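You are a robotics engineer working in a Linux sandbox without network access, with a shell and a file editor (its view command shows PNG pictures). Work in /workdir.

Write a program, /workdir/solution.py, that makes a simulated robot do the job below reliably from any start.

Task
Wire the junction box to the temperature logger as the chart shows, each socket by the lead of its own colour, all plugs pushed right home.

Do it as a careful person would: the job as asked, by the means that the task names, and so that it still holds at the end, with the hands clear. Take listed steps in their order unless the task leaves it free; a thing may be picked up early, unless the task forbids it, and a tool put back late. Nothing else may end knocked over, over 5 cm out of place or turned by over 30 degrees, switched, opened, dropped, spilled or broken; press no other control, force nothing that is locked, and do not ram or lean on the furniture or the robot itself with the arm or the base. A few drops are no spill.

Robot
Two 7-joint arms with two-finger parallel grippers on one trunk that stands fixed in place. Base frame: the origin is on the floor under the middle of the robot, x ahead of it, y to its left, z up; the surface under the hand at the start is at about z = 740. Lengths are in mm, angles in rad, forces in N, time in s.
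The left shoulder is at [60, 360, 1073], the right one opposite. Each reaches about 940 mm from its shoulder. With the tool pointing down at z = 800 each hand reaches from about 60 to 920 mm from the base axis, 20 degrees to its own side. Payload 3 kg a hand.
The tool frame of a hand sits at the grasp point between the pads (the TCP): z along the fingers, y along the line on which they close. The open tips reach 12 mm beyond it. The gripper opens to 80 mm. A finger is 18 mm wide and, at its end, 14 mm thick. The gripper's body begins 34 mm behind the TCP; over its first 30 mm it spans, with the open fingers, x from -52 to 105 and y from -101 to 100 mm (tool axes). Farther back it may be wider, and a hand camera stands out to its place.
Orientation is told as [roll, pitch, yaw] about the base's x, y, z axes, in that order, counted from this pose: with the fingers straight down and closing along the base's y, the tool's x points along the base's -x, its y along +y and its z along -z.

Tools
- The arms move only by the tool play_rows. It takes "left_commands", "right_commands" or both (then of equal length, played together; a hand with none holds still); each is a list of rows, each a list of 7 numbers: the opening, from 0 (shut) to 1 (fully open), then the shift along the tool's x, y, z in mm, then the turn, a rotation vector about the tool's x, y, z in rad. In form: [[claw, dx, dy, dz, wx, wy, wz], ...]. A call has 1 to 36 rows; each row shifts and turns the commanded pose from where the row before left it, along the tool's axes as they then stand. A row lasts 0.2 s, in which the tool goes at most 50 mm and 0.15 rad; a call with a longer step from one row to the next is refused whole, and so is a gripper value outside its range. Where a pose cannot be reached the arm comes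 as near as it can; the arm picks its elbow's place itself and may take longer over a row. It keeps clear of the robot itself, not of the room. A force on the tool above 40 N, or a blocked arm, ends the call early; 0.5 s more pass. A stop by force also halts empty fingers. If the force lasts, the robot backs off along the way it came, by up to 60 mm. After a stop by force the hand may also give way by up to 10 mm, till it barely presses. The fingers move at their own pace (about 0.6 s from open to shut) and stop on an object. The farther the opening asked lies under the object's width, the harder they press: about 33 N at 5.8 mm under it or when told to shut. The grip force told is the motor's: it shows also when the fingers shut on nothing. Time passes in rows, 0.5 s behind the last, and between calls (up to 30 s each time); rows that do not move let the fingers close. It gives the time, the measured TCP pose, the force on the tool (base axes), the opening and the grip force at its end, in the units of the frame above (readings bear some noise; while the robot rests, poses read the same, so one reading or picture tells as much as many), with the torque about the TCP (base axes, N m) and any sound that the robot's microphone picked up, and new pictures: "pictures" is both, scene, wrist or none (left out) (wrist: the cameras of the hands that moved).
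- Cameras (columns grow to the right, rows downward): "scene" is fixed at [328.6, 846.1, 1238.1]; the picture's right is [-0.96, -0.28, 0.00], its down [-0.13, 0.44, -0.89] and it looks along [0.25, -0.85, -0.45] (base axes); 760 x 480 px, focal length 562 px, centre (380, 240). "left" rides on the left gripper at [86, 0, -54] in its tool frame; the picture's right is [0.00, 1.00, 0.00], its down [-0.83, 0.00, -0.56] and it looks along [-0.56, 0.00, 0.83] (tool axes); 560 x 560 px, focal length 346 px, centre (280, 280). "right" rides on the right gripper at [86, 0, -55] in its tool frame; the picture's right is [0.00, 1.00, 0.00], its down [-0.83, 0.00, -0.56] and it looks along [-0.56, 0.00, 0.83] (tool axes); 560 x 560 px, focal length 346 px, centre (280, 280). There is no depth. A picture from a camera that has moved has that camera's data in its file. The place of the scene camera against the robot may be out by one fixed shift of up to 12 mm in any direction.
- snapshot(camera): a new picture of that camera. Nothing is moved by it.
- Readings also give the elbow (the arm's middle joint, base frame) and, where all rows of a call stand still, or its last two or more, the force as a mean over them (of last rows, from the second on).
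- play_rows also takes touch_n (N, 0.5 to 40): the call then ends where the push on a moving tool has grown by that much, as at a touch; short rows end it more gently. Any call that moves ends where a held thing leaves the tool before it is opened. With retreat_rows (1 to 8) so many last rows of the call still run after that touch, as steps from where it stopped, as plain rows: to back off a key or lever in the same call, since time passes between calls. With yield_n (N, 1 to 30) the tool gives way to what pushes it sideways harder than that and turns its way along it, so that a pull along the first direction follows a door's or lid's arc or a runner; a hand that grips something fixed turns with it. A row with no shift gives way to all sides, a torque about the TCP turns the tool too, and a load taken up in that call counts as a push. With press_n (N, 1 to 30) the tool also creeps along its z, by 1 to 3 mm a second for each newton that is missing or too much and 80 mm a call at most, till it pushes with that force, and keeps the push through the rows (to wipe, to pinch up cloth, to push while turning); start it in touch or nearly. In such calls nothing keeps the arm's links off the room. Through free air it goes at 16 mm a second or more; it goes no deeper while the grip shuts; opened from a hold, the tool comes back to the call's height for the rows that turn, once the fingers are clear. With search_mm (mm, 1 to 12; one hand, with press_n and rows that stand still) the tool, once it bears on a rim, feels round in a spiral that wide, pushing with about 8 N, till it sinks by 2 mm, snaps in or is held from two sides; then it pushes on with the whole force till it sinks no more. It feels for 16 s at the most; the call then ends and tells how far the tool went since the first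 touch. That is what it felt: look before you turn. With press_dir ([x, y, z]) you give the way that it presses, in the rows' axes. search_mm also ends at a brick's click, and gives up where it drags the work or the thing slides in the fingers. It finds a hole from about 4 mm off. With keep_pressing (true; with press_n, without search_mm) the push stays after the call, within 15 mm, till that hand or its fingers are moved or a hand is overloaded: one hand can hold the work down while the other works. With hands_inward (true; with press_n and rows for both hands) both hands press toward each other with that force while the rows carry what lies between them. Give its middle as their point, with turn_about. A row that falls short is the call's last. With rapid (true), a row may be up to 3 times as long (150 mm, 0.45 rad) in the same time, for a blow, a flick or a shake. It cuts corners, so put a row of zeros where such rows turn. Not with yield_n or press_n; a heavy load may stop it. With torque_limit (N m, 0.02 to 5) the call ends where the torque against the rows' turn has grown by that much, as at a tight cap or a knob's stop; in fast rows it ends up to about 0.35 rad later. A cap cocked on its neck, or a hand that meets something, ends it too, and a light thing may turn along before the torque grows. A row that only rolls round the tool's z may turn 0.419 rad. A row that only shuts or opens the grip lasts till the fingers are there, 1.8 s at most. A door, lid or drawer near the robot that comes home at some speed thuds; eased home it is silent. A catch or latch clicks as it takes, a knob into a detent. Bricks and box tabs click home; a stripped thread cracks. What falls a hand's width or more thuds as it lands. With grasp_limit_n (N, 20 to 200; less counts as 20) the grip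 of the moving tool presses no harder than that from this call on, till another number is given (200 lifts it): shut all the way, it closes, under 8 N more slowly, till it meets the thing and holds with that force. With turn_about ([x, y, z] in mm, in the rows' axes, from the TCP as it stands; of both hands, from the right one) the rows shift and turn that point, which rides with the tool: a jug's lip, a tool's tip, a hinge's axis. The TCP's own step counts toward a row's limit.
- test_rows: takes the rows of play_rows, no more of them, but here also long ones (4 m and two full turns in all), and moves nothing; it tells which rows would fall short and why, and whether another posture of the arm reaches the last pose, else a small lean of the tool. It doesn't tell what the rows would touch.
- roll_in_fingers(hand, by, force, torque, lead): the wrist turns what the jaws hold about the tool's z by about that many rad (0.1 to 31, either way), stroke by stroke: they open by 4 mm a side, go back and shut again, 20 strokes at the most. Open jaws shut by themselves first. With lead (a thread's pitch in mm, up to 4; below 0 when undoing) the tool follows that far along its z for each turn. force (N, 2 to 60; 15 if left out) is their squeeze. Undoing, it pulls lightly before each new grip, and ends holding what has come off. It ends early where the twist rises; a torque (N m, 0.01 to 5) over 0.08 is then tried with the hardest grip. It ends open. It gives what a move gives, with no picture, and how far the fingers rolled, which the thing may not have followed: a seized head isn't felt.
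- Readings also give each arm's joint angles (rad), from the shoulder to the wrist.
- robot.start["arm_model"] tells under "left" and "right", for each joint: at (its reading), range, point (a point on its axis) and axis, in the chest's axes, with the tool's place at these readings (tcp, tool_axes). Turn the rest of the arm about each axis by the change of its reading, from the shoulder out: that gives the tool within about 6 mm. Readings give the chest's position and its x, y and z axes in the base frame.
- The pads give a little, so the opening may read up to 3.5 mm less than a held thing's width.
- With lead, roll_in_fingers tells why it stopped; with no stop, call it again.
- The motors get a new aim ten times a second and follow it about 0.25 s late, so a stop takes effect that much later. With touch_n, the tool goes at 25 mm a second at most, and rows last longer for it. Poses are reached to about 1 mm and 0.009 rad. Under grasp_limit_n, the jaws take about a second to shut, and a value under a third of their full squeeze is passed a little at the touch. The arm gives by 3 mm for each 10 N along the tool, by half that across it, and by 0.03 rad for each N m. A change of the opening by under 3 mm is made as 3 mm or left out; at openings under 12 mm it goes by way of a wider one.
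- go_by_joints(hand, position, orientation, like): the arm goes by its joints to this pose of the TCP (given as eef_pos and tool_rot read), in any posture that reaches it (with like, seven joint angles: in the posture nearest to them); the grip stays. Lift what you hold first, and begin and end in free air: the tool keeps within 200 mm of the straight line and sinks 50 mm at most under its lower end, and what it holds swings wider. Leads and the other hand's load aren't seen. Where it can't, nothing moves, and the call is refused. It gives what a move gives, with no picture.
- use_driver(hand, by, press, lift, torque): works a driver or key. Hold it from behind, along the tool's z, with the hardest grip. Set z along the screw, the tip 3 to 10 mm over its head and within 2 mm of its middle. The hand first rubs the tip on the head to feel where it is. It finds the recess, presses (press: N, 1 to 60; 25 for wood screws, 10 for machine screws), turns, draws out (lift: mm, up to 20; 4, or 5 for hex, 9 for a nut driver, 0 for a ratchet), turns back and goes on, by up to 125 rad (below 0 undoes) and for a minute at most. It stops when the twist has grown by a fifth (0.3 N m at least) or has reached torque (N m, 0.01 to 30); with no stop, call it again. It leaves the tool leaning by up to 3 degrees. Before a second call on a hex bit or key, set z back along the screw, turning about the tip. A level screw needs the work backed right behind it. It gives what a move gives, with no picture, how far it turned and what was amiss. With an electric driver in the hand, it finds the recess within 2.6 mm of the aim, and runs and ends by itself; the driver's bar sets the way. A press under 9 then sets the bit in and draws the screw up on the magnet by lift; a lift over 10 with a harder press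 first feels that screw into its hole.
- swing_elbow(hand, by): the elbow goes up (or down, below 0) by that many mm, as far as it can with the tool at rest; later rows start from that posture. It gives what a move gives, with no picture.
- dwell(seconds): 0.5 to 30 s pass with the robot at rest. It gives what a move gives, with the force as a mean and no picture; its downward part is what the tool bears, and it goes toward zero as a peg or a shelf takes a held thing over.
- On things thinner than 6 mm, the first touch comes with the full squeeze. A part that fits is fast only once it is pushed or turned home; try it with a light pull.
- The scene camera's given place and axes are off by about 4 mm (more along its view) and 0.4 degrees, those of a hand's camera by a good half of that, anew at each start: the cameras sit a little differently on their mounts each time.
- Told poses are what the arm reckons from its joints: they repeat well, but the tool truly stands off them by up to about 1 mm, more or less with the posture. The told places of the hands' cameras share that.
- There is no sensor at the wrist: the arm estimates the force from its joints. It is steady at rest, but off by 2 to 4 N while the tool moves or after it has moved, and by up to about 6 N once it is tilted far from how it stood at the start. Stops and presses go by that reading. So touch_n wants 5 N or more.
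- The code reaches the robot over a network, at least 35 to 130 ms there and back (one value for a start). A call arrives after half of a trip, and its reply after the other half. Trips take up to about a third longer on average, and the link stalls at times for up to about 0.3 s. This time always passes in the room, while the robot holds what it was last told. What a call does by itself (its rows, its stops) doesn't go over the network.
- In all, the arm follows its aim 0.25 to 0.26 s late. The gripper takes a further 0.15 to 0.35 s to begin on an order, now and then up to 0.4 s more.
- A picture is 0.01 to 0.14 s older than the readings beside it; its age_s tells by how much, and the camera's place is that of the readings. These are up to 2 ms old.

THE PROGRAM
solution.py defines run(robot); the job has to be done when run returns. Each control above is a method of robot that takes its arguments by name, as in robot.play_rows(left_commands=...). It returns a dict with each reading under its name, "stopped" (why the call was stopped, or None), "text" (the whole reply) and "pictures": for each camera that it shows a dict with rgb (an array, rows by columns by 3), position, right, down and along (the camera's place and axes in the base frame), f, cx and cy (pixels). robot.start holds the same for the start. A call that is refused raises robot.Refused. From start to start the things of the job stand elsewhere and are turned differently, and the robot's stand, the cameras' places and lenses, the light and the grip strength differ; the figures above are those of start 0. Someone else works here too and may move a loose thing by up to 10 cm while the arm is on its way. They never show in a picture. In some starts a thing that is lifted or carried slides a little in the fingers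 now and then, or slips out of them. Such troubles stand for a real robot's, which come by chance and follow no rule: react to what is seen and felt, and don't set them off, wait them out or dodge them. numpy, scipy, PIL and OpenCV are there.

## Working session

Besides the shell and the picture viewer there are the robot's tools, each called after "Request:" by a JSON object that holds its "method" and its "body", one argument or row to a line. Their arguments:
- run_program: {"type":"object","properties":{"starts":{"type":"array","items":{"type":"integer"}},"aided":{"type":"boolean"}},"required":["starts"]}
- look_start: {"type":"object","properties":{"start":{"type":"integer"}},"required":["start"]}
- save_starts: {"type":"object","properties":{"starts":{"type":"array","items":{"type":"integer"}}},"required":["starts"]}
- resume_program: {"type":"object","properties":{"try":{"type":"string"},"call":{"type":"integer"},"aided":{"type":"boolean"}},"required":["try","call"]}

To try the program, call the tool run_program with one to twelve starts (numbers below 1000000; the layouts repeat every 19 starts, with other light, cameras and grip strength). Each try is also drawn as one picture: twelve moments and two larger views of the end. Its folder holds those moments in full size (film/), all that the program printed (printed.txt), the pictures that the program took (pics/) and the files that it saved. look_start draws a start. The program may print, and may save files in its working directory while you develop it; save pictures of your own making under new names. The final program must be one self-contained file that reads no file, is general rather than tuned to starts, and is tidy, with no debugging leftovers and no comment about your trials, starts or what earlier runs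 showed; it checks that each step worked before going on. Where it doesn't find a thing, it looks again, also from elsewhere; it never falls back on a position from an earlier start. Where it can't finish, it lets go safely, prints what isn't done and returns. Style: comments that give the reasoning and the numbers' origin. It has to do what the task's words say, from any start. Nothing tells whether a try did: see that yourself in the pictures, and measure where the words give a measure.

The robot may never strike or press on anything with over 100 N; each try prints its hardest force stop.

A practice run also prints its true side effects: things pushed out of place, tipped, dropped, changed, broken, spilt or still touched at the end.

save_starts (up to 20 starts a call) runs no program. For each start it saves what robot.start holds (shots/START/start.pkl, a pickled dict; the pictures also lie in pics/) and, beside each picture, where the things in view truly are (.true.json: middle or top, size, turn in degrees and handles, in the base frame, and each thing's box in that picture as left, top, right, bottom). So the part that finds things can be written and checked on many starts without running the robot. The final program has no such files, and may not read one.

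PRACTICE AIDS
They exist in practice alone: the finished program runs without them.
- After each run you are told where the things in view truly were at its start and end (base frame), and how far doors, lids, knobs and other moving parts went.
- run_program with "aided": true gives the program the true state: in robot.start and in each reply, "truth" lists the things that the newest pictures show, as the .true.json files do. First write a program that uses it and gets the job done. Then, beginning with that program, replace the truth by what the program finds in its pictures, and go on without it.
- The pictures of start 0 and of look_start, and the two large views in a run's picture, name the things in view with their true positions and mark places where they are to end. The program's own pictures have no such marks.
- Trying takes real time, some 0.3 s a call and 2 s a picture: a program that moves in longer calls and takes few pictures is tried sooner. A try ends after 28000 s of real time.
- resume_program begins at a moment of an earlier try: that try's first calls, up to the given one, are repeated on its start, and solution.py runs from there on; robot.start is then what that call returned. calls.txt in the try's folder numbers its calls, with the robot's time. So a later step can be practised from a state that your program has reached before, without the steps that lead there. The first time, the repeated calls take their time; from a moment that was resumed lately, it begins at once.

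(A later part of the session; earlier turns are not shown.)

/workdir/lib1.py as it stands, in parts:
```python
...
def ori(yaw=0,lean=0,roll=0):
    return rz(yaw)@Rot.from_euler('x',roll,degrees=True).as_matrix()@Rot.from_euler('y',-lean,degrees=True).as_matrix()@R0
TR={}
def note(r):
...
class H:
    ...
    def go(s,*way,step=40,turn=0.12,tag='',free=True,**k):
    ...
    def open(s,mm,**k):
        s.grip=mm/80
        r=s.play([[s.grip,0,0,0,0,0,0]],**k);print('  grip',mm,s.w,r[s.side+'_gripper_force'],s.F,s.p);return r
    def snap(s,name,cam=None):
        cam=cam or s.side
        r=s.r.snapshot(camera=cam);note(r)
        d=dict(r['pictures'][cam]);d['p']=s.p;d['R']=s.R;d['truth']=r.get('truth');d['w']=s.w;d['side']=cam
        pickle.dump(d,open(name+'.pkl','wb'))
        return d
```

```bash
cd /workdir; cat runs/004*/printed.txt | tail -n +121 | grep -E "push|END|held|^[a-z]|plug" | cut -c1-190; python3 - <<'E'
import pickle,glob,os
for f in sorted(glob.glob('runs/004_start15/*.pkl'),key=os.path.getmtime):
    d=pickle.load(open(f,'rb'))
    print(f[17:],[(t['name'][:8],t['centre'],t['yaw']) for t in d['truth'] if 'probe p' not in t['name'] and not t['name'].endswith('lead')])
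E
```

```text
purple1
  plug [561.0, -193.0, 756.0] 180.0 90 roll 0 d 161.87806407494318
  held {'name': 'purple probe plug', 'centre': [561.0, -193.0, 789.0], 'size': [25.0, 13.0, 58.0], 'yaw': 180.0, 'tilt': 90, 'foot_top_z': [783.0, 796.0]} [-1.47  0.39  6.21]
  held {'name': 'purple probe plug', 'centre': [680.0, -78.0, 774.0], 'size': [25.0, 13.0, 58.0], 'yaw': -93.0, 'tilt': 90, 'foot_top_z': [768.0, 781.0]} [-1.6   0.04  6.1 ]
  push5 right goal [693.66 -79.   781.1 ] err [-1.06  0.1   0.8 ] rot [ 0.17 -0.12  0.34] F [-5.4  0.9  2. ] w 24.4 str 611 t 179.1  ['stops so far: 9, the hardest at 51 N']
  push10 right goal [698.65 -79.18 781.1 ] err [-1.65  0.28  0.7 ] rot [0.   0.   0.22] F [-8.1 -0.1  2.7] w 24.4 str 616 t 180.2  ['stops so far: 9, the hardest at 51 N']
  push14 right goal [702.65 -79.31 781.1 ] err [-1.85  0.11  0.9 ] rot [0.   0.   0.11] F [-6.8 -1.4  2. ] w 24.4 str 619 t 181.2  ['stops so far: 9, the hardest at 51 N']
  push17 right goal [705.65 -79.42 781.1 ] err [-3.45  0.22  0.6 ] rot [0.   0.   0.22] F [-11.7  -2.4   4.4] w 24.4 str 622 t 182.2  ['heard: snap', 'stops so far: 9, the hardest at 51 N']
  push20 right goal [708.65 -79.52 781.1 ] err [-6.15  0.12  0.6 ] rot [-0.11  0.23  0.28] F [-21.   -4.2   7.2] w 24.3 str 624 t 183.1  ['stops so far: 9, the hardest at 51 N']
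  push23 right goal [711.64 -79.63 781.1 ] err [-8.74  0.13  0.5 ] rot [-0.21  0.52  0.28] F [-30.   -7.6   9.8] w 24.3 str 627 t 184.1  ['stops so far: 9, the hardest at 51 N']
  END {'name': 'purple probe plug', 'centre': [707.0, -80.0, 776.0], 'size': [25.0, 13.0, 58.0], 'yaw': -92.0, 'tilt': 90, 'foot_top_z': [769.0, 783.0]} home [708.   -79.46 775.  ]
purple0
  plug [577.0, 436.0, 756.0] -1.0 90 roll 0 d 156.81443358539903
  held {'name': 'purple probe plug', 'centre': [571.0, 436.0, 789.0], 'size': [25.0, 13.0, 58.0], 'yaw': 3.0, 'tilt': 91, 'foot_top_z': [782.0, 796.0]} [-2.7   0.4   5.41]
  held {'name': 'purple probe plug', 'centre': [691.0, 220.0, 775.0], 'size': [25.0, 13.0, 58.0], 'yaw': -89.0, 'tilt': 91, 'foot_top_z': [768.0, 782.0]} [-2.94  0.27  5.54]
  push5 left goal [700.36 219.04 780.54] err [ 1.24 -0.04  0.96] rot [ 0.23 -0.12  0.2 ] F [-3.7 -3.2  2.9] w 24.3 str 574 t 209.3  ['stops so far: 9, the hardest at 51 N']
  push10 left goal [705.36 218.95 780.54] err [-1.96 -0.05  0.96] rot [ 0.4  -0.01  0.2 ] F [-12.1  -2.7   5.5] w 24.3 str 579 t 210.4  ['stops so far: 9, the hardest at 51 N']
  push14 left goal [709.36 218.88 780.54] err [-0.36 -0.08  1.06] rot [0.4  0.11 0.2 ] F [-10.7  -3.3   5.3] w 24.3 str 583 t 211.4  ['heard: snap', 'stops so far: 9, the hardest at 51 N']
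  push17 left goal [712.36 218.83 780.54] err [-3.16  0.07  1.06] rot [0.41 0.28 0.08] F [-17.7  -1.8   7.5] w 24.2 str 586 t 212.4  ['stops so far: 9, the hardest at 51 N']
  push20 left goal [715.36 218.78 780.54] err [-5.96  0.22  1.16] rot [ 0.41  0.51 -0.03] F [-25.7  -1.    9.8] w 24.2 str 589 t 213.3  ['stops so far: 9, the hardest at 51 N']
  push23 left goal [718.36 218.72 780.54] err [-8.86  0.58  1.06] rot [ 0.53  0.68 -0.03] F [-37.6   0.2  13.6] w 24.2 str 592 t 214.3  ['stops so far: 9, the hardest at 51 N']
  END {'name': 'purple probe plug', 'centre': [714.0, 219.0, 776.0], 'size': [25.0, 13.0, 58.0], 'yaw': -91.0, 'tilt': 91, 'foot_top_z': [769.0, 783.0]} home [716.05 219.04 775.  ]
orange1
  plug [521.0, -257.0, 756.0] 179.0 90 roll 0 d 200.71138685311954
  held {'name': 'orange probe plug', 'centre': [521.0, -257.0, 790.0], 'size': [25.0, 13.0, 58.0], 'yaw': 179.0, 'tilt': 90, 'foot_top_z': [783.0, 796.0]} [-1.63 -0.73  5.3 ]
  held {'name': 'orange probe plug', 'centre': [679.0, -133.0, 773.0], 'size': [25.0, 13.0, 58.0], 'yaw': -93.0, 'tilt': 93, 'foot_top_z': [765.0, 782.0]} [-1.47 -0.28  5.9 ]
  push5 right goal [ 691.88 -133.64  780.9 ] err [-1.08 -0.36 -0.4 ] rot [-0.01 -0.17  0.11] F [-4.8 -1.8 -0.3] w 24.3 str 589 t 238.9  ['stops so far: 9, the hardest at 51 N']
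  push10 right goal [ 696.87 -133.82  780.9 ] err [-2.57 -0.48  0.1 ] rot [ 0.    0.11 -0.12] F [-9.7 -2.7  2. ] w 24.3 str 594 t 240.1  ['stops so far: 9, the hardest at 51 N']
  push14 right goal [ 700.87 -133.96  780.9 ] err [-5.57 -0.24 -0.  ] rot [ 0.01  0.29 -0.12] F [-17.6  -3.4   4.3] w 24.3 str 598 t 241.0  ['stops so far: 9, the hardest at 51 N']
  push17 right goal [ 703.87 -134.06  780.9 ] err [-7.37 -0.24  0.4 ] rot [ 0.02  0.52 -0.12] F [-22.   -3.6   6. ] w 24.3 str 600 t 242.0  ['stops so far: 9, the hardest at 51 N']
  push20 right goal [ 706.87 -134.17  780.9 ] err [-9.17 -0.23  0.1 ] rot [-0.1   0.52 -0.12] F [-30.5  -5.5   9.7] w 24.3 str 603 t 242.9  ['stops so far: 9, the hardest at 51 N']
  END {'name': 'orange probe plug', 'centre': [701.0, -134.0, 776.0], 'size': [25.0, 13.0, 58.0], 'yaw': -94.0, 'tilt': 91, 'foot_top_z': [769.0, 783.0]} home [ 706.08 -134.42  775.  ]
orange0
  plug [537.0, 353.0, 756.0] -4.0 90 roll 0 d 195.4906315479675
  held {'name': 'orange probe plug', 'centre': [537.0, 351.0, 789.0], 'size': [25.0, 13.0, 58.0], 'yaw': -4.0, 'tilt': 90, 'foot_top_z': [783.0, 796.0]} [-0.59  0.1   5.6 ]
  held {'name': 'orange probe plug', 'centre': [690.0, 275.0, 775.0], 'size': [25.0, 13.0, 58.0], 'yaw': -90.0, 'tilt': 91, 'foot_top_z': [768.0, 782.0]} [-0.85 -0.01  5.6 ]
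  push5 left goal [703.41 274.28 780.6 ] err [-1.51 -0.28  0.7 ] rot [ 0.11 -0.12 -0.03] F [-5.1 -2.3  1.3] w 24.3 str 568 t 266.6  ['stops so far: 9, the hardest at 51 N']
  push10 left goal [708.41 274.19 780.6 ] err [-1.81 -0.29  0.7 ] rot [ 0.11 -0.   -0.03] F [-8.7 -1.8  1.5] w 24.3 str 572 t 267.8  ['stops so far: 9, the hardest at 51 N']
  push14 left goal [712.41 274.12 780.6 ] err [-4.11 -0.22  1.  ] rot [0.12 0.11 0.03] F [-15.3  -1.1   4.6] w 24.3 str 576 t 269.0  ['stops so far: 9, the hardest at 51 N']
  push17 left goal [715.41 274.07 780.6 ] err [-3.51 -0.17  0.8 ] rot [ 0.06  0.06 -0.2 ] F [-13.3  -1.5   4. ] w 24.3 str 579 t 269.9  ['heard: snap', 'stops so far: 9, the hardest at 51 N'
  push20 left goal [718.41 274.02 780.6 ] err [-6.41 -0.02  0.8 ] rot [ 0.12  0.23 -0.32] F [-20.9  -0.5   6.1] w 24.3 str 582 t 270.9  ['stops so far: 9, the hardest at 51 N']
  push23 left goal [721.41 273.97 780.6 ] err [-9.21  0.13  0.9 ] rot [ 0.24  0.4  -0.2 ] F [-31.7   1.1   9. ] w 24.3 str 585 t 271.8  ['stops so far: 9, the hardest at 51 N']
  END {'name': 'orange probe plug', 'centre': [716.0, 274.0, 776.0], 'size': [25.0, 13.0, 58.0], 'yaw': -91.0, 'tilt': 90, 'foot_top_z': [769.0, 783.0]} home [717.01 274.03 775.  ]
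survey_right.pkl [('temperat', [752.0, -107.0, 779.0], -90.0)]
survey_left.pkl [('temperat', [752.0, -107.0, 779.0], -90.0)]
chart.pkl [('probe le', [647.0, 75.0, 753.0], -90.0), ('wiring c', [879.0, 75.0, 885.0], -90.0), ('junction', [752.0, 275.0, 779.0], -90.0)]
pink1_over.pkl [('temperat', [752.0, -107.0, 779.0], -90.0), ('probe le', [647.0, 75.0, 753.0], -90.0), ('junction', [752.0, 275.0, 779.0], -90.0)]
pink1_hover.pkl [('temperat', [752.0, -107.0, 779.0], -90.0), ('probe le', [647.0, 75.0, 753.0], -90.0), ('junction', [752.0, 275.0, 779.0], -90.0)]
pink1_lift.pkl [('temperat', [752.0, -107.0, 779.0], -90.0), ('probe le', [647.0, 75.0, 753.0], -90.0), ('junction', [752.0, 275.0, 779.0], -90.0)]
pink1_carry.pkl [('probe le', [647.0, 75.0, 753.0], -90.0), ('temperat', [752.0, -107.0, 779.0], -90.0), ('wiring c', [879.0, 75.0, 885.0], -90.0)]
pink1_pre.pkl [('probe le', [647.0, 75.0, 753.0], -90.0), ('temperat', [752.0, -107.0, 779.0], -90.0), ('wiring c', [879.0, 75.0, 885.0], -90.0)]
pink1_in.pkl [('probe le', [652.0, 76.0, 753.0], -90.0), ('temperat', [758.0, -106.0, 779.0], -90.0), ('wiring c', [879.0, 75.0, 885.0], -90.0)]
pink1_done.pkl [('probe le', [652.0, 76.0, 753.0], -90.0), ('temperat', [758.0, -106.0, 779.0], -90.0), ('wiring c', [879.0, 75.0, 885.0], -90.0)]
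pink0_over.pkl [('junction', [755.0, 276.0, 779.0], -90.0), ('probe le', [652.0, 76.0, 753.0], -90.0)]
pink0_hover.pkl [('junction', [755.0, 276.0, 779.0], -90.0), ('probe le', [652.0, 76.0, 753.0], -90.0)]
pink0_lift.pkl [('junction', [755.0, 276.0, 779.0], -90.0), ('probe le', [652.0, 76.0, 753.0], -90.0)]
pink0_carry.pkl [('junction', [755.0, 276.0, 779.0], -90.0), ('probe le', [652.0, 76.0, 753.0], -90.0)]
pink0_pre.pkl [('junction', [755.0, 276.0, 779.0], -90.0), ('probe le', [652.0, 76.0, 753.0], -90.0)]
pink0_in.pkl [('junction', [767.0, 277.0, 779.0], -91.0), ('probe le', [659.0, 78.0, 753.0], -91.0)]
pink0_done.pkl [('junction', [767.0, 277.0, 779.0], -91.0), ('probe le', [659.0, 78.0, 753.0], -91.0)]
scene_pink.pkl [('junction', [767.0, 277.0, 779.0], -91.0)]
black1_over.pkl [('temperat', [763.0, -106.0, 779.0], -91.0)]
black1_hover.pkl [('temperat', [763.0, -106.0, 779.0], -91.0)]
black1_lift.pkl [('temperat', [763.0, -106.0, 779.0], -91.0)]
black0_over.pkl [('junction', [767.0, 277.0, 779.0], -91.0)]
black0_hover.pkl [('junction', [767.0, 277.0, 779.0], -91.0)]
black0_lift.pkl [('junction', [767.0, 277.0, 779.0], -91.0)]
black0_carry.pkl [('junction', [767.0, 277.0, 779.0], -91.0)]
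black0_pre.pkl [('junction', [776.0, 273.0, 779.0], -91.0)]
black0_in.pkl [('junction', [776.0, 273.0, 779.0], -91.0)]
black0_done.pkl [('junction', [776.0, 273.0, 779.0], -91.0)]
scene_black.pkl [('junction', [776.0, 273.0, 779.0], -91.0)]
green1_over.pkl [('temperat', [766.0, -109.0, 779.0], -92.0)]
green1_hover.pkl [('temperat', [766.0, -109.0, 779.0], -92.0)]
green1_lift.pkl [('temperat', [766.0, -109.0, 779.0], -92.0)]
green1_carry.pkl [('probe le', [665.0, 76.0, 753.0], -91.0)]
green1_pre.pkl [('probe le', [665.0, 76.0, 753.0], -91.0)]
green1_in.pkl [('temperat', [766.0, -109.0, 779.0], -92.0)]
green1_done.pkl [('temperat', [766.0, -109.0, 779.0], -92.0)]
green0_over.pkl [('junction', [776.0, 273.0, 779.0], -91.0)]
green0_hover.pkl [('junction', [776.0, 273.0, 779.0], -91.0)]
green0_lift.pkl [('junction', [776.0, 273.0, 779.0], -91.0)]
scene_green.pkl [('junction', [776.0, 273.0, 779.0], -91.0)]
purple1_over.pkl [('temperat', [766.0, -109.0, 779.0], -92.0)]
purple1_hover.pkl [('temperat', [766.0, -109.0, 779.0], -92.0)]
purple1_lift.pkl [('temperat', [766.0, -109.0, 779.0], -92.0)]
purple1_carry.pkl [('temperat', [766.0, -109.0, 779.0], -92.0)]
purple1_pre.pkl [('temperat', [766.0, -109.0, 779.0], -92.0)]
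purple1_in.pkl [('temperat', [766.0, -109.0, 779.0], -92.0)]
purple1_done.pkl [('temperat', [766.0, -109.0, 779.0], -92.0)]
purple0_over.pkl [('junction', [776.0, 273.0, 779.0], -91.0)]
purple0_hover.pkl [('junction', [776.0, 273.0, 779.0], -91.0)]
purple0_lift.pkl [('junction', [776.0, 273.0, 779.0], -91.0)]
purple0_carry.pkl [('junction', [776.0, 273.0, 779.0], -91.0)]
purple0_pre.pkl [('junction', [776.0, 273.0, 779.0], -91.0)]
purple0_in.pkl [('junction', [776.0, 273.0, 779.0], -91.0)]
purple0_done.pkl [('junction', [776.0, 273.0, 779.0], -91.0)]
scene_purple.pkl [('junction', [776.0, 273.0, 779.0], -91.0)]
orange1_over.pkl [('temperat', [766.0, -109.0, 779.0], -92.0)]
orange1_hover.pkl [('temperat', [766.0, -109.0, 779.0], -92.0)]
orange1_lift.pkl [('temperat', [766.0, -109.0, 779.0], -92.0)]
orange1_carry.pkl [('temperat', [766.0, -109.0, 779.0], -92.0)]
orange1_pre.pkl [('temperat', [766.0, -109.0, 779.0], -92.0)]
orange1_in.pkl [('temperat', [766.0, -109.0, 779.0], -91.0)]
orange1_done.pkl [('temperat', [766.0, -109.0, 779.0], -91.0)]
orange0_over.pkl [('junction', [776.0, 273.0, 779.0], -91.0)]
orange0_hover.pkl [('junction', [776.0, 273.0, 779.0], -91.0)]
orange0_lift.pkl [('junction', [776.0, 273.0, 779.0], -91.0)]
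orange0_carry.pkl [('junction', [776.0, 273.0, 779.0], -91.0)]
orange0_pre.pkl [('junction', [776.0, 273.0, 779.0], -91.0)]
orange0_in.pkl [('junction', [776.0, 273.0, 779.0], -91.0)]
orange0_done.pkl [('junction', [776.0, 273.0, 779.0], -91.0)]
scene_orange.pkl [('junction', [776.0, 273.0, 779.0], -91.0)]
```

View /workdir/runs/004_start15/film.png

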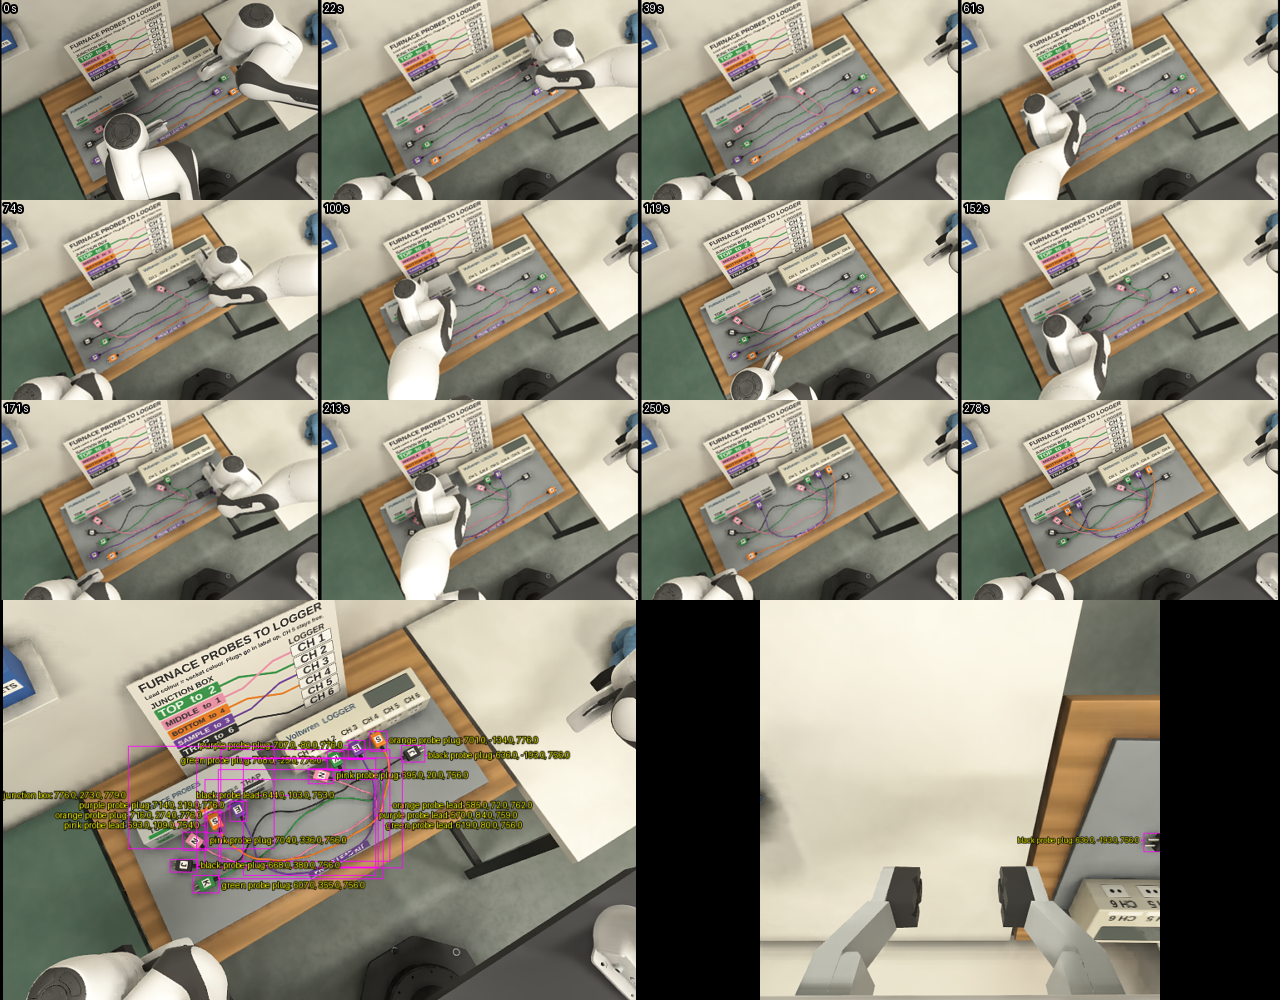

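```bash
cd /workdir; cat > e4.py <<'E'
def run(robot):
    note(robot.start)
    L=H(robot,'left');Rr=H(robot,'right')
    pk=[t for t in TR['pink probe plug']]
    a=np.array(pk[0]['centre']);fx=a[0]+43;y0=a[1]-346
    Rr.go(([fx-119,y0-130,956],ori()));Rr.snap('survey_right')
    L.go(([fx-119,y0+300,956],ori()));L.snap('survey_left')
    Rr.grip=0.4
    Rr.go(([fx-81,y0-191,800],ori(-90)));Rr.snap('hover_black')
    Rr.go(([fx-60,y0-244,800],ori(0)));Rr.snap('near_ch6')
    Rr.go(([480,-480,950],ori()))
    L.go(([fx-60,y0+75,1010],ori(0,30)));L.snap('chart')
    L.grip=0.4
    L.go(([fx-60,y0+165,800],ori(0)));L.snap('near_black')
    L.go(([fx-60,y0+330,800],ori(0)));L.snap('near_pink')
    L.go(([fx-43,y0+341,800],ori(90,0,-10)));L.snap('hover_pink')
    L.go(([fx-119,y0+341,830],ori(90)));L.snap('hover_green')
    print({k:v for k,v in TR.items() if 'lead' not in k or 'kit' in k})
E
cat lib1.py e4.py > solution.py
```

```text
(no output)
```

Request:
{"method": "run_program", "body": {
  "starts": [0,1,2,3,5,6,7,8,9,10,11,12],
  "aided": true
}}

```text
start 0: the program ran to its end; ended at 24 s after 19 calls; force stops 0; side effects: none; picture: runs/005_start0/film.png
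truly, at the start (base frame, mm): green probe lead middle [576.0, 34.0, 753.0]; green probe plug middle [578.0, 337.0, 756.0], turned 0.0 degrees; green probe plug middle [575.0, -269.0, 756.0], turned 180.0 degrees; pink probe lead middle [651.0, 34.0, 753.0]; pink probe plug middle [654.0, 337.0, 756.0], turned 0.0 degrees; pink probe plug middle [651.0, -269.0, 756.0], turned 180.0 degrees; orange probe lead middle [500.0, 34.0, 753.0]; orange probe plug middle [502.0, 337.0, 756.0], turned 0.0 degrees; orange probe plug middle [499.0, -269.0, 756.0], turned 180.0 degrees; purple probe lead middle [538.0, 98.0, 753.0]; purple probe plug middle [540.0, 401.0, 756.0], turned 0.0 degrees; purple probe plug middle [537.0, -205.0, 756.0], turned 180.0 degrees; black probe lead middle [614.0, 98.0, 753.0]; black probe plug middle [616.0, 401.0, 756.0], turned 0.0 degrees; black probe plug middle [613.0, -205.0, 756.0], turned 180.0 degrees; junction box middle [741.0, 265.0, 779.0], turned -90.0 degrees
truly, at the end (base frame, mm): green probe lead middle [576.0, 34.0, 753.0]; green probe plug middle [578.0, 337.0, 756.0], turned 0.0 degrees; green probe plug middle [575.0, -269.0, 756.0], turned 180.0 degrees; pink probe lead middle [651.0, 34.0, 753.0]; pink probe plug middle [654.0, 337.0, 756.0], turned 0.0 degrees; pink probe plug middle [651.0, -269.0, 756.0], turned 180.0 degrees; orange probe lead middle [500.0, 34.0, 753.0]; orange probe plug middle [502.0, 337.0, 756.0], turned 0.0 degrees; orange probe plug middle [499.0, -269.0, 756.0], turned 180.0 degrees; purple probe lead middle [538.0, 98.0, 753.0]; purple probe plug middle [540.0, 401.0, 756.0], turned 0.0 degrees; purple probe plug middle [537.0, -205.0, 756.0], turned 180.0 degrees; black probe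 lead middle [614.0, 98.0, 753.0]; black probe plug middle [616.0, 401.0, 756.0], turned 0.0 degrees; black probe plug middle [613.0, -205.0, 756.0], turned 180.0 degrees; junction box middle [741.0, 265.0, 779.0], turned -90.0 degrees
0.   -0.17] F [ 3.  -1.9  1.9] w 32.2 str 528 t 17.7  
   left goal [637. 321. 800.] err [ 0.  -0.4  0.2] rot [-0.29  0.   -0.17] F [ 0.3 -2.4  1.1] w 32.2 str 495 t 19.4  
   left goal [654. 332. 800.] err [-0.6  0.4 -0.2] rot [ 0.23 -0.2   0.07] F [ 2.  -1.5  0.6] w 32.2 str 480 t 22.9  
   left goal [578. 332. 830.] err [-0.7  0.2  0.2] rot [ 0.11 -0.29 -0.1 ] F [ 1.6 -0.2 -0.9] w 32.2 str 432 t 24.2  
{'green probe plug': [{'name': 'green probe plug', 'centre': [578.0, 337.0, 756.0], 'size': [25.0, 13.0, 58.0], 'yaw': 0.0, 'tilt': 90, 'foot_top_z': [750.0, 763.0]}, {'name': 'green probe plug', 'centre': [575.0, -269.0, 756.0], 'size': [25.0, 13.0, 58.0], 'yaw': 180.0, 'tilt': 90, 'foot_top_z': [750.0, 763.0]}], 'pink probe plug': [{'name': 'pink probe plug', 'centre': [654.0, 337.0, 756.0], 'size': [25.0, 13.0, 58.0], 'yaw': 0.0, 'tilt': 90, 'foot_top_z': [750.0, 763.0]}, {'name': 'pink probe plug', 'centre': [651.0, -269.0, 756.0], 'size': [25.0, 13.0, 58.0], 'yaw': 180.0, 'tilt': 90, 'foot_top_z': [750.0, 763.0]}], 'orange probe plug': [{'name': 'orange probe plug', 'centre': [502.0, 337.0, 756.0], 'size': [25.0, 13.0, 58.0], 'yaw': 0.0, 'tilt': 90, 'foot_top_z': [750.0, 763.0]}, {'name': 'orange probe plug', 'centre': [499.0, -269.0, 756.0], 'size': [25.0, 13.0, 58.0], 'yaw': 180.0, 'tilt': 90, 'foot_top_z': [750.0, 763.0]}], 'purple probe plug': [{'name': 'purple probe plug', 'centre': [540.0, 401.0, 756.0], 'size': [25.0, 13.0, 58.0], 'yaw': 0.0, 'tilt': 90, 'foot_top_z': [750.0, 763.0]}, {'name': 'purple probe plug', 'centre': [537.0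, -205.0, 756.0], 'size': [25.0, 13.0, 58.0], 'yaw': 180.0, 'tilt': 90, 'foot_top_z': [750.0, 763.0]}], 'black probe plug': [{'name': 'black probe plug', 'centre': [616.0, 401.0, 756.0], 'size': [25.0, 13.0, 58.0], 'yaw': 0.0, 'tilt': 90, 'foot_top_z': [750.0, 763.0]}, {'name': 'black probe plug', 'centre': [613.0, -205.0, 756.0], 'size': [25.0, 13.0, 58.0], 'yaw': 180.0, 'tilt': 90, 'foot_top_z': [750.0, 763.0]}], 'junction box': [{'name': 'junction box', 'centre': [741.0, 265.0, 779.0], 'size': [300.0, 90.0, 58.0], 'yaw': -90.0, 'tilt': 0, 'foot_top_z': [750.0, 808.0]}], 'temperature logger': [{'name': 'temperature logger', 'centre': [739.0, -117.0, 779.0], 'size': [355.0, 90.0, 58.0], 'yaw': -90.0, 'tilt': 0, 'foot_top_z': [750.0, 808.0]}], 'probe lead kit board': [{'name': 'probe lead kit board', 'centre': [635.0, 66.0, 753.0], 'size': [780.0, 330.0, 26.0], 'yaw': -90.0, 'tilt': 0, 'foot_top_z': [740.0, 766.0]}]}

start 1: the program ran to its end; ended at 23 s after 19 calls; force stops 0; side effects: none; picture: runs/005_start1/film.png
truly, at the start (base frame, mm): green probe lead middle [682.0, 24.0, 753.0]; green probe plug middle [683.0, 326.0, 756.0], turned 0.0 degrees; green probe plug middle [681.0, -279.0, 756.0], turned 180.0 degrees; pink probe lead middle [757.0, 23.0, 753.0]; pink probe plug middle [759.0, 326.0, 756.0], turned 0.0 degrees; pink probe plug middle [757.0, -280.0, 756.0], turned 180.0 degrees; orange probe lead middle [605.0, 24.0, 753.0]; orange probe plug middle [607.0, 327.0, 756.0], turned 0.0 degrees; orange probe plug middle [605.0, -279.0, 756.0], turned 180.0 degrees; purple probe lead middle [644.0, 88.0, 753.0]; purple probe plug middle [645.0, 391.0, 756.0], turned 0.0 degrees; purple probe plug middle [643.0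, -215.0, 756.0], turned 180.0 degrees; black probe lead middle [720.0, 87.0, 753.0]; black probe plug middle [721.0, 390.0, 756.0], turned 0.0 degrees; black probe plug middle [719.0, -216.0, 756.0], turned 180.0 degrees; probe lead kit board middle [741.0, 55.0, 753.0], turned -90.0 degrees
truly, at the end (base frame, mm): green probe lead middle [682.0, 24.0, 753.0]; green probe plug middle [683.0, 326.0, 756.0], turned 0.0 degrees; green probe plug middle [681.0, -279.0, 756.0], turned 180.0 degrees; pink probe lead middle [757.0, 23.0, 753.0]; pink probe plug middle [759.0, 326.0, 756.0], turned 0.0 degrees; pink probe plug middle [757.0, -280.0, 756.0], turned 180.0 degrees; orange probe lead middle [605.0, 24.0, 753.0]; orange probe plug middle [607.0, 327.0, 756.0], turned 0.0 degrees; orange probe plug middle [605.0, -279.0, 756.0], turned 180.0 degrees; purple probe lead middle [644.0, 88.0, 753.0]; purple probe plug middle [645.0, 391.0, 756.0], turned 0.0 degrees; purple probe plug middle [643.0, -215.0, 756.0], turned 180.0 degrees; black probe lead middle [720.0, 87.0, 753.0]; black probe plug middle [721.0, 390.0, 756.0], turned 0.0 degrees; black probe plug middle [719.0, -216.0, 756.0], turned 180.0 degrees; junction box middle [847.0, 255.0, 779.0], turned -90.0 degrees
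 t 18.5  
   left goal [759. 321. 800.] err [-0.4  0.4  0.2] rot [-0.    0.03  0.18] F [-0.4  0.6  1.4] w 32.5 str 584 t 21.9  
   left goal [683. 321. 830.] err [-0.5  0.   0.1] rot [-0.11 -0.23 -0.1 ] F [ 1.7  0.  -0.3] w 32.5 str 537 t 23.1  
{'green probe plug': [{'name': 'green probe plug', 'centre': [683.0, 326.0, 756.0], 'size': [25.0, 13.0, 58.0], 'yaw': 0.0, 'tilt': 90, 'foot_top_z': [750.0, 763.0]}, {'name': 'green probe plug', 'centre': [681.0, -279.0, 756.0], 'size': [25.0, 13.0, 58.0], 'yaw': 180.0, 'tilt': 90, 'foot_top_z': [750.0, 763.0]}], 'pink probe plug': [{'name': 'pink probe plug', 'centre': [759.0, 326.0, 756.0], 'size': [25.0, 13.0, 58.0], 'yaw': 0.0, 'tilt': 90, 'foot_top_z': [750.0, 763.0]}, {'name': 'pink probe plug', 'centre': [757.0, -280.0, 756.0], 'size': [25.0, 13.0, 58.0], 'yaw': 180.0, 'tilt': 90, 'foot_top_z': [750.0, 763.0]}], 'orange probe plug': [{'name': 'orange probe plug', 'centre': [607.0, 327.0, 756.0], 'size': [25.0, 13.0, 58.0], 'yaw': 0.0, 'tilt': 90, 'foot_top_z': [750.0, 763.0]}, {'name': 'orange probe plug', 'centre': [605.0, -279.0, 756.0], 'size': [25.0, 13.0, 58.0], 'yaw': 180.0, 'tilt': 90, 'foot_top_z': [750.0, 763.0]}], 'purple probe plug': [{'name': 'purple probe plug', 'centre': [645.0, 391.0, 756.0], 'size': [25.0, 13.0, 58.0], 'yaw': 0.0, 'tilt': 90, 'foot_top_z': [750.0, 763.0]}, {'name': 'purple probe plug', 'centre': [643.0, -215.0, 756.0], 'size': [25.0, 13.0, 58.0], 'yaw': 180.0, 'tilt': 90, 'foot_top_z': [750.0, 763.0]}], 'black probe plug': [{'name': 'black probe plug', 'centre': [721.0, 390.0, 756.0], 'size': [25.0, 13.0, 58.0], 'yaw': 0.0, 'tilt': 90, 'foot_top_z': [750.0, 763.0]}, {'name': 'black probe plug', 'centre': [719.0, -216.0, 756.0], 'size': [25.0, 13.0, 58.0], 'yaw': 180.0, 'tilt': 90, 'foot_top_z':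 [750.0, 763.0]}], 'probe lead kit board': [{'name': 'probe lead kit board', 'centre': [741.0, 55.0, 753.0], 'size': [780.0, 330.0, 26.0], 'yaw': -90.0, 'tilt': 0, 'foot_top_z': [740.0, 766.0]}], 'temperature logger': [{'name': 'temperature logger', 'centre': [845.0, -128.0, 779.0], 'size': [355.0, 90.0, 58.0], 'yaw': -90.0, 'tilt': 0, 'foot_top_z': [750.0, 808.0]}], 'wiring chart': [{'name': 'wiring chart', 'centre': [979.0, 25.0, 885.0], 'size': [420.0, 115.0, 290.0], 'yaw': -90.0, 'tilt': 0, 'foot_top_z': [740.0, 1030.0]}], 'junction box': [{'name': 'junction box', 'centre': [847.0, 255.0, 779.0], 'size': [300.0, 90.0, 58.0], 'yaw': -90.0, 'tilt': 0, 'foot_top_z': [750.0, 808.0]}]}

start 2: the program ran to its end; ended at 23 s after 19 calls; force stops 0; side effects: none; picture: runs/005_start2/film.png
truly, at the start (base frame, mm): green probe lead middle [579.0, 11.0, 753.0]; green probe plug middle [576.0, 314.0, 756.0], turned 1.0 degrees; green probe plug middle [583.0, -292.0, 756.0], turned -179.0 degrees; pink probe lead middle [654.0, 12.0, 753.0]; pink probe plug middle [652.0, 315.0, 756.0], turned 1.0 degrees; pink probe plug middle [659.0, -291.0, 756.0], turned -179.0 degrees; orange probe lead middle [503.0, 10.0, 753.0]; orange probe plug middle [500.0, 313.0, 756.0], turned 1.0 degrees; orange probe plug middle [507.0, -293.0, 756.0], turned -179.0 degrees; purple probe lead middle [540.0, 75.0, 753.0]; purple probe plug middle [537.0, 378.0, 756.0], turned 1.0 degrees; purple probe plug middle [544.0, -228.0, 756.0], turned -179.0 degrees; black probe lead middle [616.0, 76.0, 753.0]; black probe plug middle [613.0, 378.0, 756.0], turned 1.0 degrees; black probe plug middle [620.0, -227.0, 756.0], turned -179.0 degrees; temperature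 logger middle [745.0, -138.0, 779.0], turned -89.0 degrees
truly, at the end (base frame, mm): green probe lead middle [579.0, 11.0, 753.0]; green probe plug middle [576.0, 314.0, 756.0], turned 1.0 degrees; green probe plug middle [583.0, -292.0, 756.0], turned -179.0 degrees; pink probe lead middle [654.0, 12.0, 753.0]; pink probe plug middle [652.0, 315.0, 756.0], turned 1.0 degrees; pink probe plug middle [659.0, -291.0, 756.0], turned -179.0 degrees; orange probe lead middle [503.0, 10.0, 753.0]; orange probe plug middle [500.0, 313.0, 756.0], turned 1.0 degrees; orange probe plug middle [507.0, -293.0, 756.0], turned -179.0 degrees; purple probe lead middle [540.0, 75.0, 753.0]; purple probe plug middle [537.0, 378.0, 756.0], turned 1.0 degrees; purple probe plug middle [544.0, -228.0, 756.0], turned -179.0 degrees; black probe lead middle [616.0, 76.0, 753.0]; black probe plug middle [613.0, 378.0, 756.0], turned 1.0 degrees; black probe plug middle [620.0, -227.0, 756.0], turned -179.0 degrees; junction box middle [741.0, 245.0, 779.0], turned -89.0 degrees
   -0.29] F [0.1 1.  0.6] w 31.9 str 534 t 16.1  
   left goal [635. 299. 800.] err [ 1.  -0.3  0.4] rot [-0.   -0.06 -0.29] F [-0.7  0.1 -0.4] w 31.9 str 495 t 17.8  
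   left goal [652. 310. 800.] err [ 1.   0.1 -0.1] rot [ 0.    0.09 -0.1 ] F [-1.5 -0.6 -1.1] w 31.9 str 479 t 21.3  
   left goal [576. 310. 830.] err [ 0.2  0.  -1.2] rot [-0.11 -0.11 -0.1 ] F [-0.6  0.5  0.1] w 31.9 str 432 t 22.6  
{'green probe plug': [{'name': 'green probe plug', 'centre': [576.0, 314.0, 756.0], 'size': [25.0, 13.0, 58.0], 'yaw': 1.0, 'tilt': 90, 'foot_top_z': [750.0, 763.0]}, {'name': 'green probe plug', 'centre': [583.0, -292.0, 756.0], 'size': [25.0, 13.0, 58.0], 'yaw': -179.0, 'tilt': 90, 'foot_top_z': [750.0, 763.0]}], 'pink probe plug': [{'name': 'pink probe plug', 'centre': [652.0, 315.0, 756.0], 'size': [25.0, 13.0, 58.0], 'yaw': 1.0, 'tilt': 90, 'foot_top_z': [750.0, 763.0]}, {'name': 'pink probe plug', 'centre': [659.0, -291.0, 756.0], 'size': [25.0, 13.0, 58.0], 'yaw': -179.0, 'tilt': 90, 'foot_top_z': [750.0, 763.0]}], 'orange probe plug': [{'name': 'orange probe plug', 'centre': [500.0, 313.0, 756.0], 'size': [25.0, 13.0, 58.0], 'yaw': 1.0, 'tilt': 90, 'foot_top_z': [750.0, 763.0]}, {'name': 'orange probe plug', 'centre': [507.0, -293.0, 756.0], 'size': [25.0, 13.0, 58.0], 'yaw': -179.0, 'tilt': 90, 'foot_top_z': [750.0, 763.0]}], 'purple probe plug': [{'name': 'purple probe plug', 'centre': [537.0, 378.0, 756.0], 'size': [25.0, 13.0, 58.0], 'yaw': 1.0, 'tilt': 90, 'foot_top_z': [750.0, 763.0]}, {'name': 'purple probe plug', 'centre': [544.0, -228.0, 756.0], 'size': [25.0, 13.0, 58.0], 'yaw': -179.0, 'tilt': 90, 'foot_top_z': [750.0, 763.0]}], 'black probe plug': [{'name': 'black probe plug', 'centre': [613.0, 378.0, 756.0], 'size': [25.0, 13.0, 58.0], 'yaw': 1.0, 'tilt': 90, 'foot_top_z': [750.0, 763.0]}, {'name': 'black probe plug', 'centre': [620.0, -227.0, 756.0], 'size': [25.0, 13.0, 58.0], 'yaw': -179.0, 'tilt': 90, 'foot_top_z':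 [750.0, 763.0]}], 'temperature logger': [{'name': 'temperature logger', 'centre': [745.0, -138.0, 779.0], 'size': [355.0, 90.0, 58.0], 'yaw': -89.0, 'tilt': 0, 'foot_top_z': [750.0, 808.0]}], 'junction box': [{'name': 'junction box', 'centre': [741.0, 245.0, 779.0], 'size': [300.0, 90.0, 58.0], 'yaw': -89.0, 'tilt': 0, 'foot_top_z': [750.0, 808.0]}], 'probe lead kit board': [{'name': 'probe lead kit board', 'centre': [638.0, 44.0, 753.0], 'size': [780.0, 330.0, 26.0], 'yaw': -89.0, 'tilt': 0, 'foot_top_z': [740.0, 766.0]}]}

start 3: the program ran to its end; ended at 24 s after 19 calls; force stops 0; side effects: none; picture: runs/005_start3/film.png
truly, at the start (base frame, mm): green probe lead middle [578.0, 35.0, 753.0]; green probe plug middle [577.0, 338.0, 756.0], turned 0.0 degrees; green probe plug middle [579.0, -268.0, 756.0], turned -180.0 degrees; pink probe lead middle [653.0, 36.0, 753.0]; pink probe plug middle [653.0, 339.0, 756.0], turned 0.0 degrees; pink probe plug middle [655.0, -267.0, 756.0], turned -180.0 degrees; orange probe lead middle [502.0, 35.0, 753.0]; orange probe plug middle [501.0, 338.0, 756.0], turned 0.0 degrees; orange probe plug middle [503.0, -268.0, 756.0], turned -180.0 degrees; purple probe lead middle [540.0, 99.0, 753.0]; purple probe plug middle [539.0, 402.0, 756.0], turned 0.0 degrees; purple probe plug middle [541.0, -204.0, 756.0], turned -180.0 degrees; black probe lead middle [616.0, 100.0, 753.0]; black probe plug middle [615.0, 402.0, 756.0], turned 0.0 degrees; black probe plug middle [617.0, -203.0, 756.0], turned -180.0 degrees; temperature logger middle [743.0, -115.0, 779.0], turned -90.0 degrees
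truly, at the end (base frame, mm): green probe lead middle [578.0, 35.0, 753.0]; green probe plug middle [577.0, 338.0, 756.0], turned 0.0 degrees; green probe plug middle [579.0, -268.0, 756.0], turned -180.0 degrees; pink probe lead middle [653.0, 36.0, 753.0]; pink probe plug middle [653.0, 339.0, 756.0], turned 0.0 degrees; pink probe plug middle [655.0, -267.0, 756.0], turned -180.0 degrees; orange probe lead middle [502.0, 35.0, 753.0]; orange probe plug middle [501.0, 338.0, 756.0], turned 0.0 degrees; orange probe plug middle [503.0, -268.0, 756.0], turned -180.0 degrees; purple probe lead middle [540.0, 99.0, 753.0]; purple probe plug middle [539.0, 402.0, 756.0], turned 0.0 degrees; purple probe plug middle [541.0, -204.0, 756.0], turned -180.0 degrees; black probe lead middle [616.0, 100.0, 753.0]; black probe plug middle [615.0, 402.0, 756.0], turned 0.0 degrees; black probe plug middle [617.0, -203.0, 756.0], turned -180.0 degrees; junction box middle [741.0, 268.0, 779.0], turned -90.0 degrees
-0.06] F [ 1.8 -0.9 -0.5] w 32.4 str 527 t 17.0  
   left goal [636. 323. 800.] err [ 0.  -0.1 -0.3] rot [ 0.11 -0.11  0.  ] F [ 1.2 -1.  -2.2] w 32.4 str 494 t 19.4  
   left goal [653. 334. 800.] err [ 0.4 -0.6  0.6] rot [-0.    0.09  0.01] F [ 0.6 -0.2 -1. ] w 32.4 str 478 t 22.8  
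   left goal [577. 334. 830.] err [ 0.  -1.3 -0.3] rot [-0.   -0.29 -0.1 ] F [ 2.6 -0.4 -0.9] w 32.4 str 431 t 24.0  
{'green probe plug': [{'name': 'green probe plug', 'centre': [577.0, 338.0, 756.0], 'size': [25.0, 13.0, 58.0], 'yaw': 0.0, 'tilt': 90, 'foot_top_z': [750.0, 763.0]}, {'name': 'green probe plug', 'centre': [579.0, -268.0, 756.0], 'size': [25.0, 13.0, 58.0], 'yaw': -180.0, 'tilt': 90, 'foot_top_z': [750.0, 763.0]}], 'pink probe plug': [{'name': 'pink probe plug', 'centre': [653.0, 339.0, 756.0], 'size': [25.0, 13.0, 58.0], 'yaw': 0.0, 'tilt': 90, 'foot_top_z': [750.0, 763.0]}, {'name': 'pink probe plug', 'centre': [655.0, -267.0, 756.0], 'size': [25.0, 13.0, 58.0], 'yaw': -180.0, 'tilt': 90, 'foot_top_z': [750.0, 763.0]}], 'orange probe plug': [{'name': 'orange probe plug', 'centre': [501.0, 338.0, 756.0], 'size': [25.0, 13.0, 58.0], 'yaw': 0.0, 'tilt': 90, 'foot_top_z': [750.0, 763.0]}, {'name': 'orange probe plug', 'centre': [503.0, -268.0, 756.0], 'size': [25.0, 13.0, 58.0], 'yaw': -180.0, 'tilt': 90, 'foot_top_z': [750.0, 763.0]}], 'purple probe plug': [{'name': 'purple probe plug', 'centre': [539.0, 402.0, 756.0], 'size': [25.0, 13.0, 58.0], 'yaw': 0.0, 'tilt': 90, 'foot_top_z': [750.0, 763.0]}, {'name': 'purple probe plug', 'centre': [541.0, -204.0, 756.0], 'size': [25.0, 13.0, 58.0], 'yaw': -180.0, 'tilt': 90, 'foot_top_z': [750.0, 763.0]}], 'black probe plug': [{'name': 'black probe plug', 'centre': [615.0, 402.0, 756.0], 'size': [25.0, 13.0, 58.0], 'yaw': 0.0, 'tilt': 90, 'foot_top_z': [750.0, 763.0]}, {'name': 'black probe plug', 'centre': [617.0, -203.0, 756.0], 'size': [25.0, 13.0, 58.0], 'yaw': -180.0, 'tilt': 90, 'foot_top_z': [750.0, 763.0]}], 'temperature logger': [{'name': 'temperature logger', 'centre': [743.0, -115.0, 779.0], 'size': [355.0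, 90.0, 58.0], 'yaw': -90.0, 'tilt': 0, 'foot_top_z': [750.0, 808.0]}], 'junction box': [{'name': 'junction box', 'centre': [741.0, 268.0, 779.0], 'size': [300.0, 90.0, 58.0], 'yaw': -90.0, 'tilt': 0, 'foot_top_z': [750.0, 808.0]}], 'probe lead kit board': [{'name': 'probe lead kit board', 'centre': [637.0, 68.0, 753.0], 'size': [780.0, 330.0, 26.0], 'yaw': -90.0, 'tilt': 0, 'foot_top_z': [740.0, 766.0]}]}

start 5: the program ran to its end; ended at 22 s after 19 calls; force stops 0; side effects: none; picture: runs/005_start5/film.png
truly, at the start (base frame, mm): green probe lead middle [582.0, 34.0, 753.0]; green probe plug middle [579.0, 337.0, 756.0], turned 1.0 degrees; green probe plug middle [586.0, -268.0, 756.0], turned -179.0 degrees; pink probe lead middle [658.0, 35.0, 753.0]; pink probe plug middle [655.0, 338.0, 756.0], turned 1.0 degrees; pink probe plug middle [662.0, -268.0, 756.0], turned -179.0 degrees; orange probe lead middle [506.0, 34.0, 753.0]; orange probe plug middle [503.0, 337.0, 756.0], turned 1.0 degrees; orange probe plug middle [510.0, -269.0, 756.0], turned -179.0 degrees; purple probe lead middle [544.0, 98.0, 753.0]; purple probe plug middle [541.0, 401.0, 756.0], turned 1.0 degrees; purple probe plug middle [547.0, -205.0, 756.0], turned -179.0 degrees; black probe lead middle [620.0, 99.0, 753.0]; black probe plug middle [617.0, 402.0, 756.0], turned 1.0 degrees; black probe plug middle [623.0, -204.0, 756.0], turned -179.0 degrees; temperature logger middle [748.0, -114.0, 779.0], turned -89.0 degrees
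truly, at the end (base frame, mm): green probe lead middle [582.0, 34.0, 753.0]; green probe plug middle [579.0, 337.0, 756.0], turned 1.0 degrees; green probe plug middle [586.0, -268.0, 756.0], turned -179.0 degrees; pink probe lead middle [658.0, 35.0, 753.0]; pink probe plug middle [655.0, 338.0, 756.0], turned 1.0 degrees; pink probe plug middle [662.0, -268.0, 756.0], turned -179.0 degrees; orange probe lead middle [506.0, 34.0, 753.0]; orange probe plug middle [503.0, 337.0, 756.0], turned 1.0 degrees; orange probe plug middle [510.0, -269.0, 756.0], turned -179.0 degrees; purple probe lead middle [544.0, 98.0, 753.0]; purple probe plug middle [541.0, 401.0, 756.0], turned 1.0 degrees; purple probe plug middle [547.0, -205.0, 756.0], turned -179.0 degrees; black probe lead middle [620.0, 99.0, 753.0]; black probe plug middle [617.0, 402.0, 756.0], turned 1.0 degrees; black probe plug middle [623.0, -204.0, 756.0], turned -179.0 degrees; junction box middle [744.0, 268.0, 779.0], turned -89.0 degrees
11 -0.4 ] F [-0.4  2.   1.2] w 32.1 str 529 t 15.6  
   left goal [638. 322. 800.] err [ 0.2 -0.4  0.2] rot [-0.12 -0.17 -0.4 ] F [0.4 0.2 0.9] w 32.1 str 496 t 17.3  
   left goal [655. 333. 800.] err [-0.6 -0.3 -0.4] rot [-0.    0.2   0.53] F [ 1.2 -0.4  1.8] w 32.1 str 481 t 20.7  
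   left goal [579. 333. 830.] err [ 0.1 -0.3 -0.1] rot [-0.11 -0.11  0.13] F [ 0.3  0.5 -0.7] w 32.1 str 433 t 22.0  
{'green probe plug': [{'name': 'green probe plug', 'centre': [579.0, 337.0, 756.0], 'size': [25.0, 13.0, 58.0], 'yaw': 1.0, 'tilt': 90, 'foot_top_z': [750.0, 763.0]}, {'name': 'green probe plug', 'centre': [586.0, -268.0, 756.0], 'size': [25.0, 13.0, 58.0], 'yaw': -179.0, 'tilt': 90, 'foot_top_z': [750.0, 763.0]}], 'pink probe plug': [{'name': 'pink probe plug', 'centre': [655.0, 338.0, 756.0], 'size': [25.0, 13.0, 58.0], 'yaw': 1.0, 'tilt': 90, 'foot_top_z': [750.0, 763.0]}, {'name': 'pink probe plug', 'centre': [662.0, -268.0, 756.0], 'size': [25.0, 13.0, 58.0], 'yaw': -179.0, 'tilt': 90, 'foot_top_z': [750.0, 763.0]}], 'orange probe plug': [{'name': 'orange probe plug', 'centre': [503.0, 337.0, 756.0], 'size': [25.0, 13.0, 58.0], 'yaw': 1.0, 'tilt': 90, 'foot_top_z': [750.0, 763.0]}, {'name': 'orange probe plug', 'centre': [510.0, -269.0, 756.0], 'size': [25.0, 13.0, 58.0], 'yaw': -179.0, 'tilt': 90, 'foot_top_z': [750.0, 763.0]}], 'purple probe plug': [{'name': 'purple probe plug', 'centre': [541.0, 401.0, 756.0], 'size': [25.0, 13.0, 58.0], 'yaw': 1.0, 'tilt': 90, 'foot_top_z': [750.0, 763.0]}, {'name': 'purple probe plug', 'centre': [547.0, -205.0, 756.0], 'size': [25.0, 13.0, 58.0], 'yaw': -179.0, 'tilt': 90, 'foot_top_z': [750.0, 763.0]}], 'black probe plug': [{'name': 'black probe plug', 'centre': [617.0, 402.0, 756.0], 'size': [25.0, 13.0, 58.0], 'yaw': 1.0, 'tilt': 90, 'foot_top_z': [750.0, 763.0]}, {'name': 'black probe plug', 'centre': [623.0, -204.0, 756.0], 'size': [25.0, 13.0, 58.0], 'yaw': -179.0, 'tilt': 90, 'foot_top_z': [750.0, 763.0]}], 'temperature logger': [{'name': 'temperature logger', 'centre': [748.0, -114.0, 779.0], 'size': [355.0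, 90.0, 58.0], 'yaw': -89.0, 'tilt': 0, 'foot_top_z': [750.0, 808.0]}], 'junction box': [{'name': 'junction box', 'centre': [744.0, 268.0, 779.0], 'size': [300.0, 90.0, 58.0], 'yaw': -89.0, 'tilt': 0, 'foot_top_z': [750.0, 808.0]}], 'probe lead kit board': [{'name': 'probe lead kit board', 'centre': [641.0, 67.0, 753.0], 'size': [780.0, 330.0, 26.0], 'yaw': -89.0, 'tilt': 0, 'foot_top_z': [740.0, 766.0]}]}

start 6: the program ran to its end; ended at 23 s after 19 calls; force stops 0; side effects: none; picture: runs/005_start6/film.png
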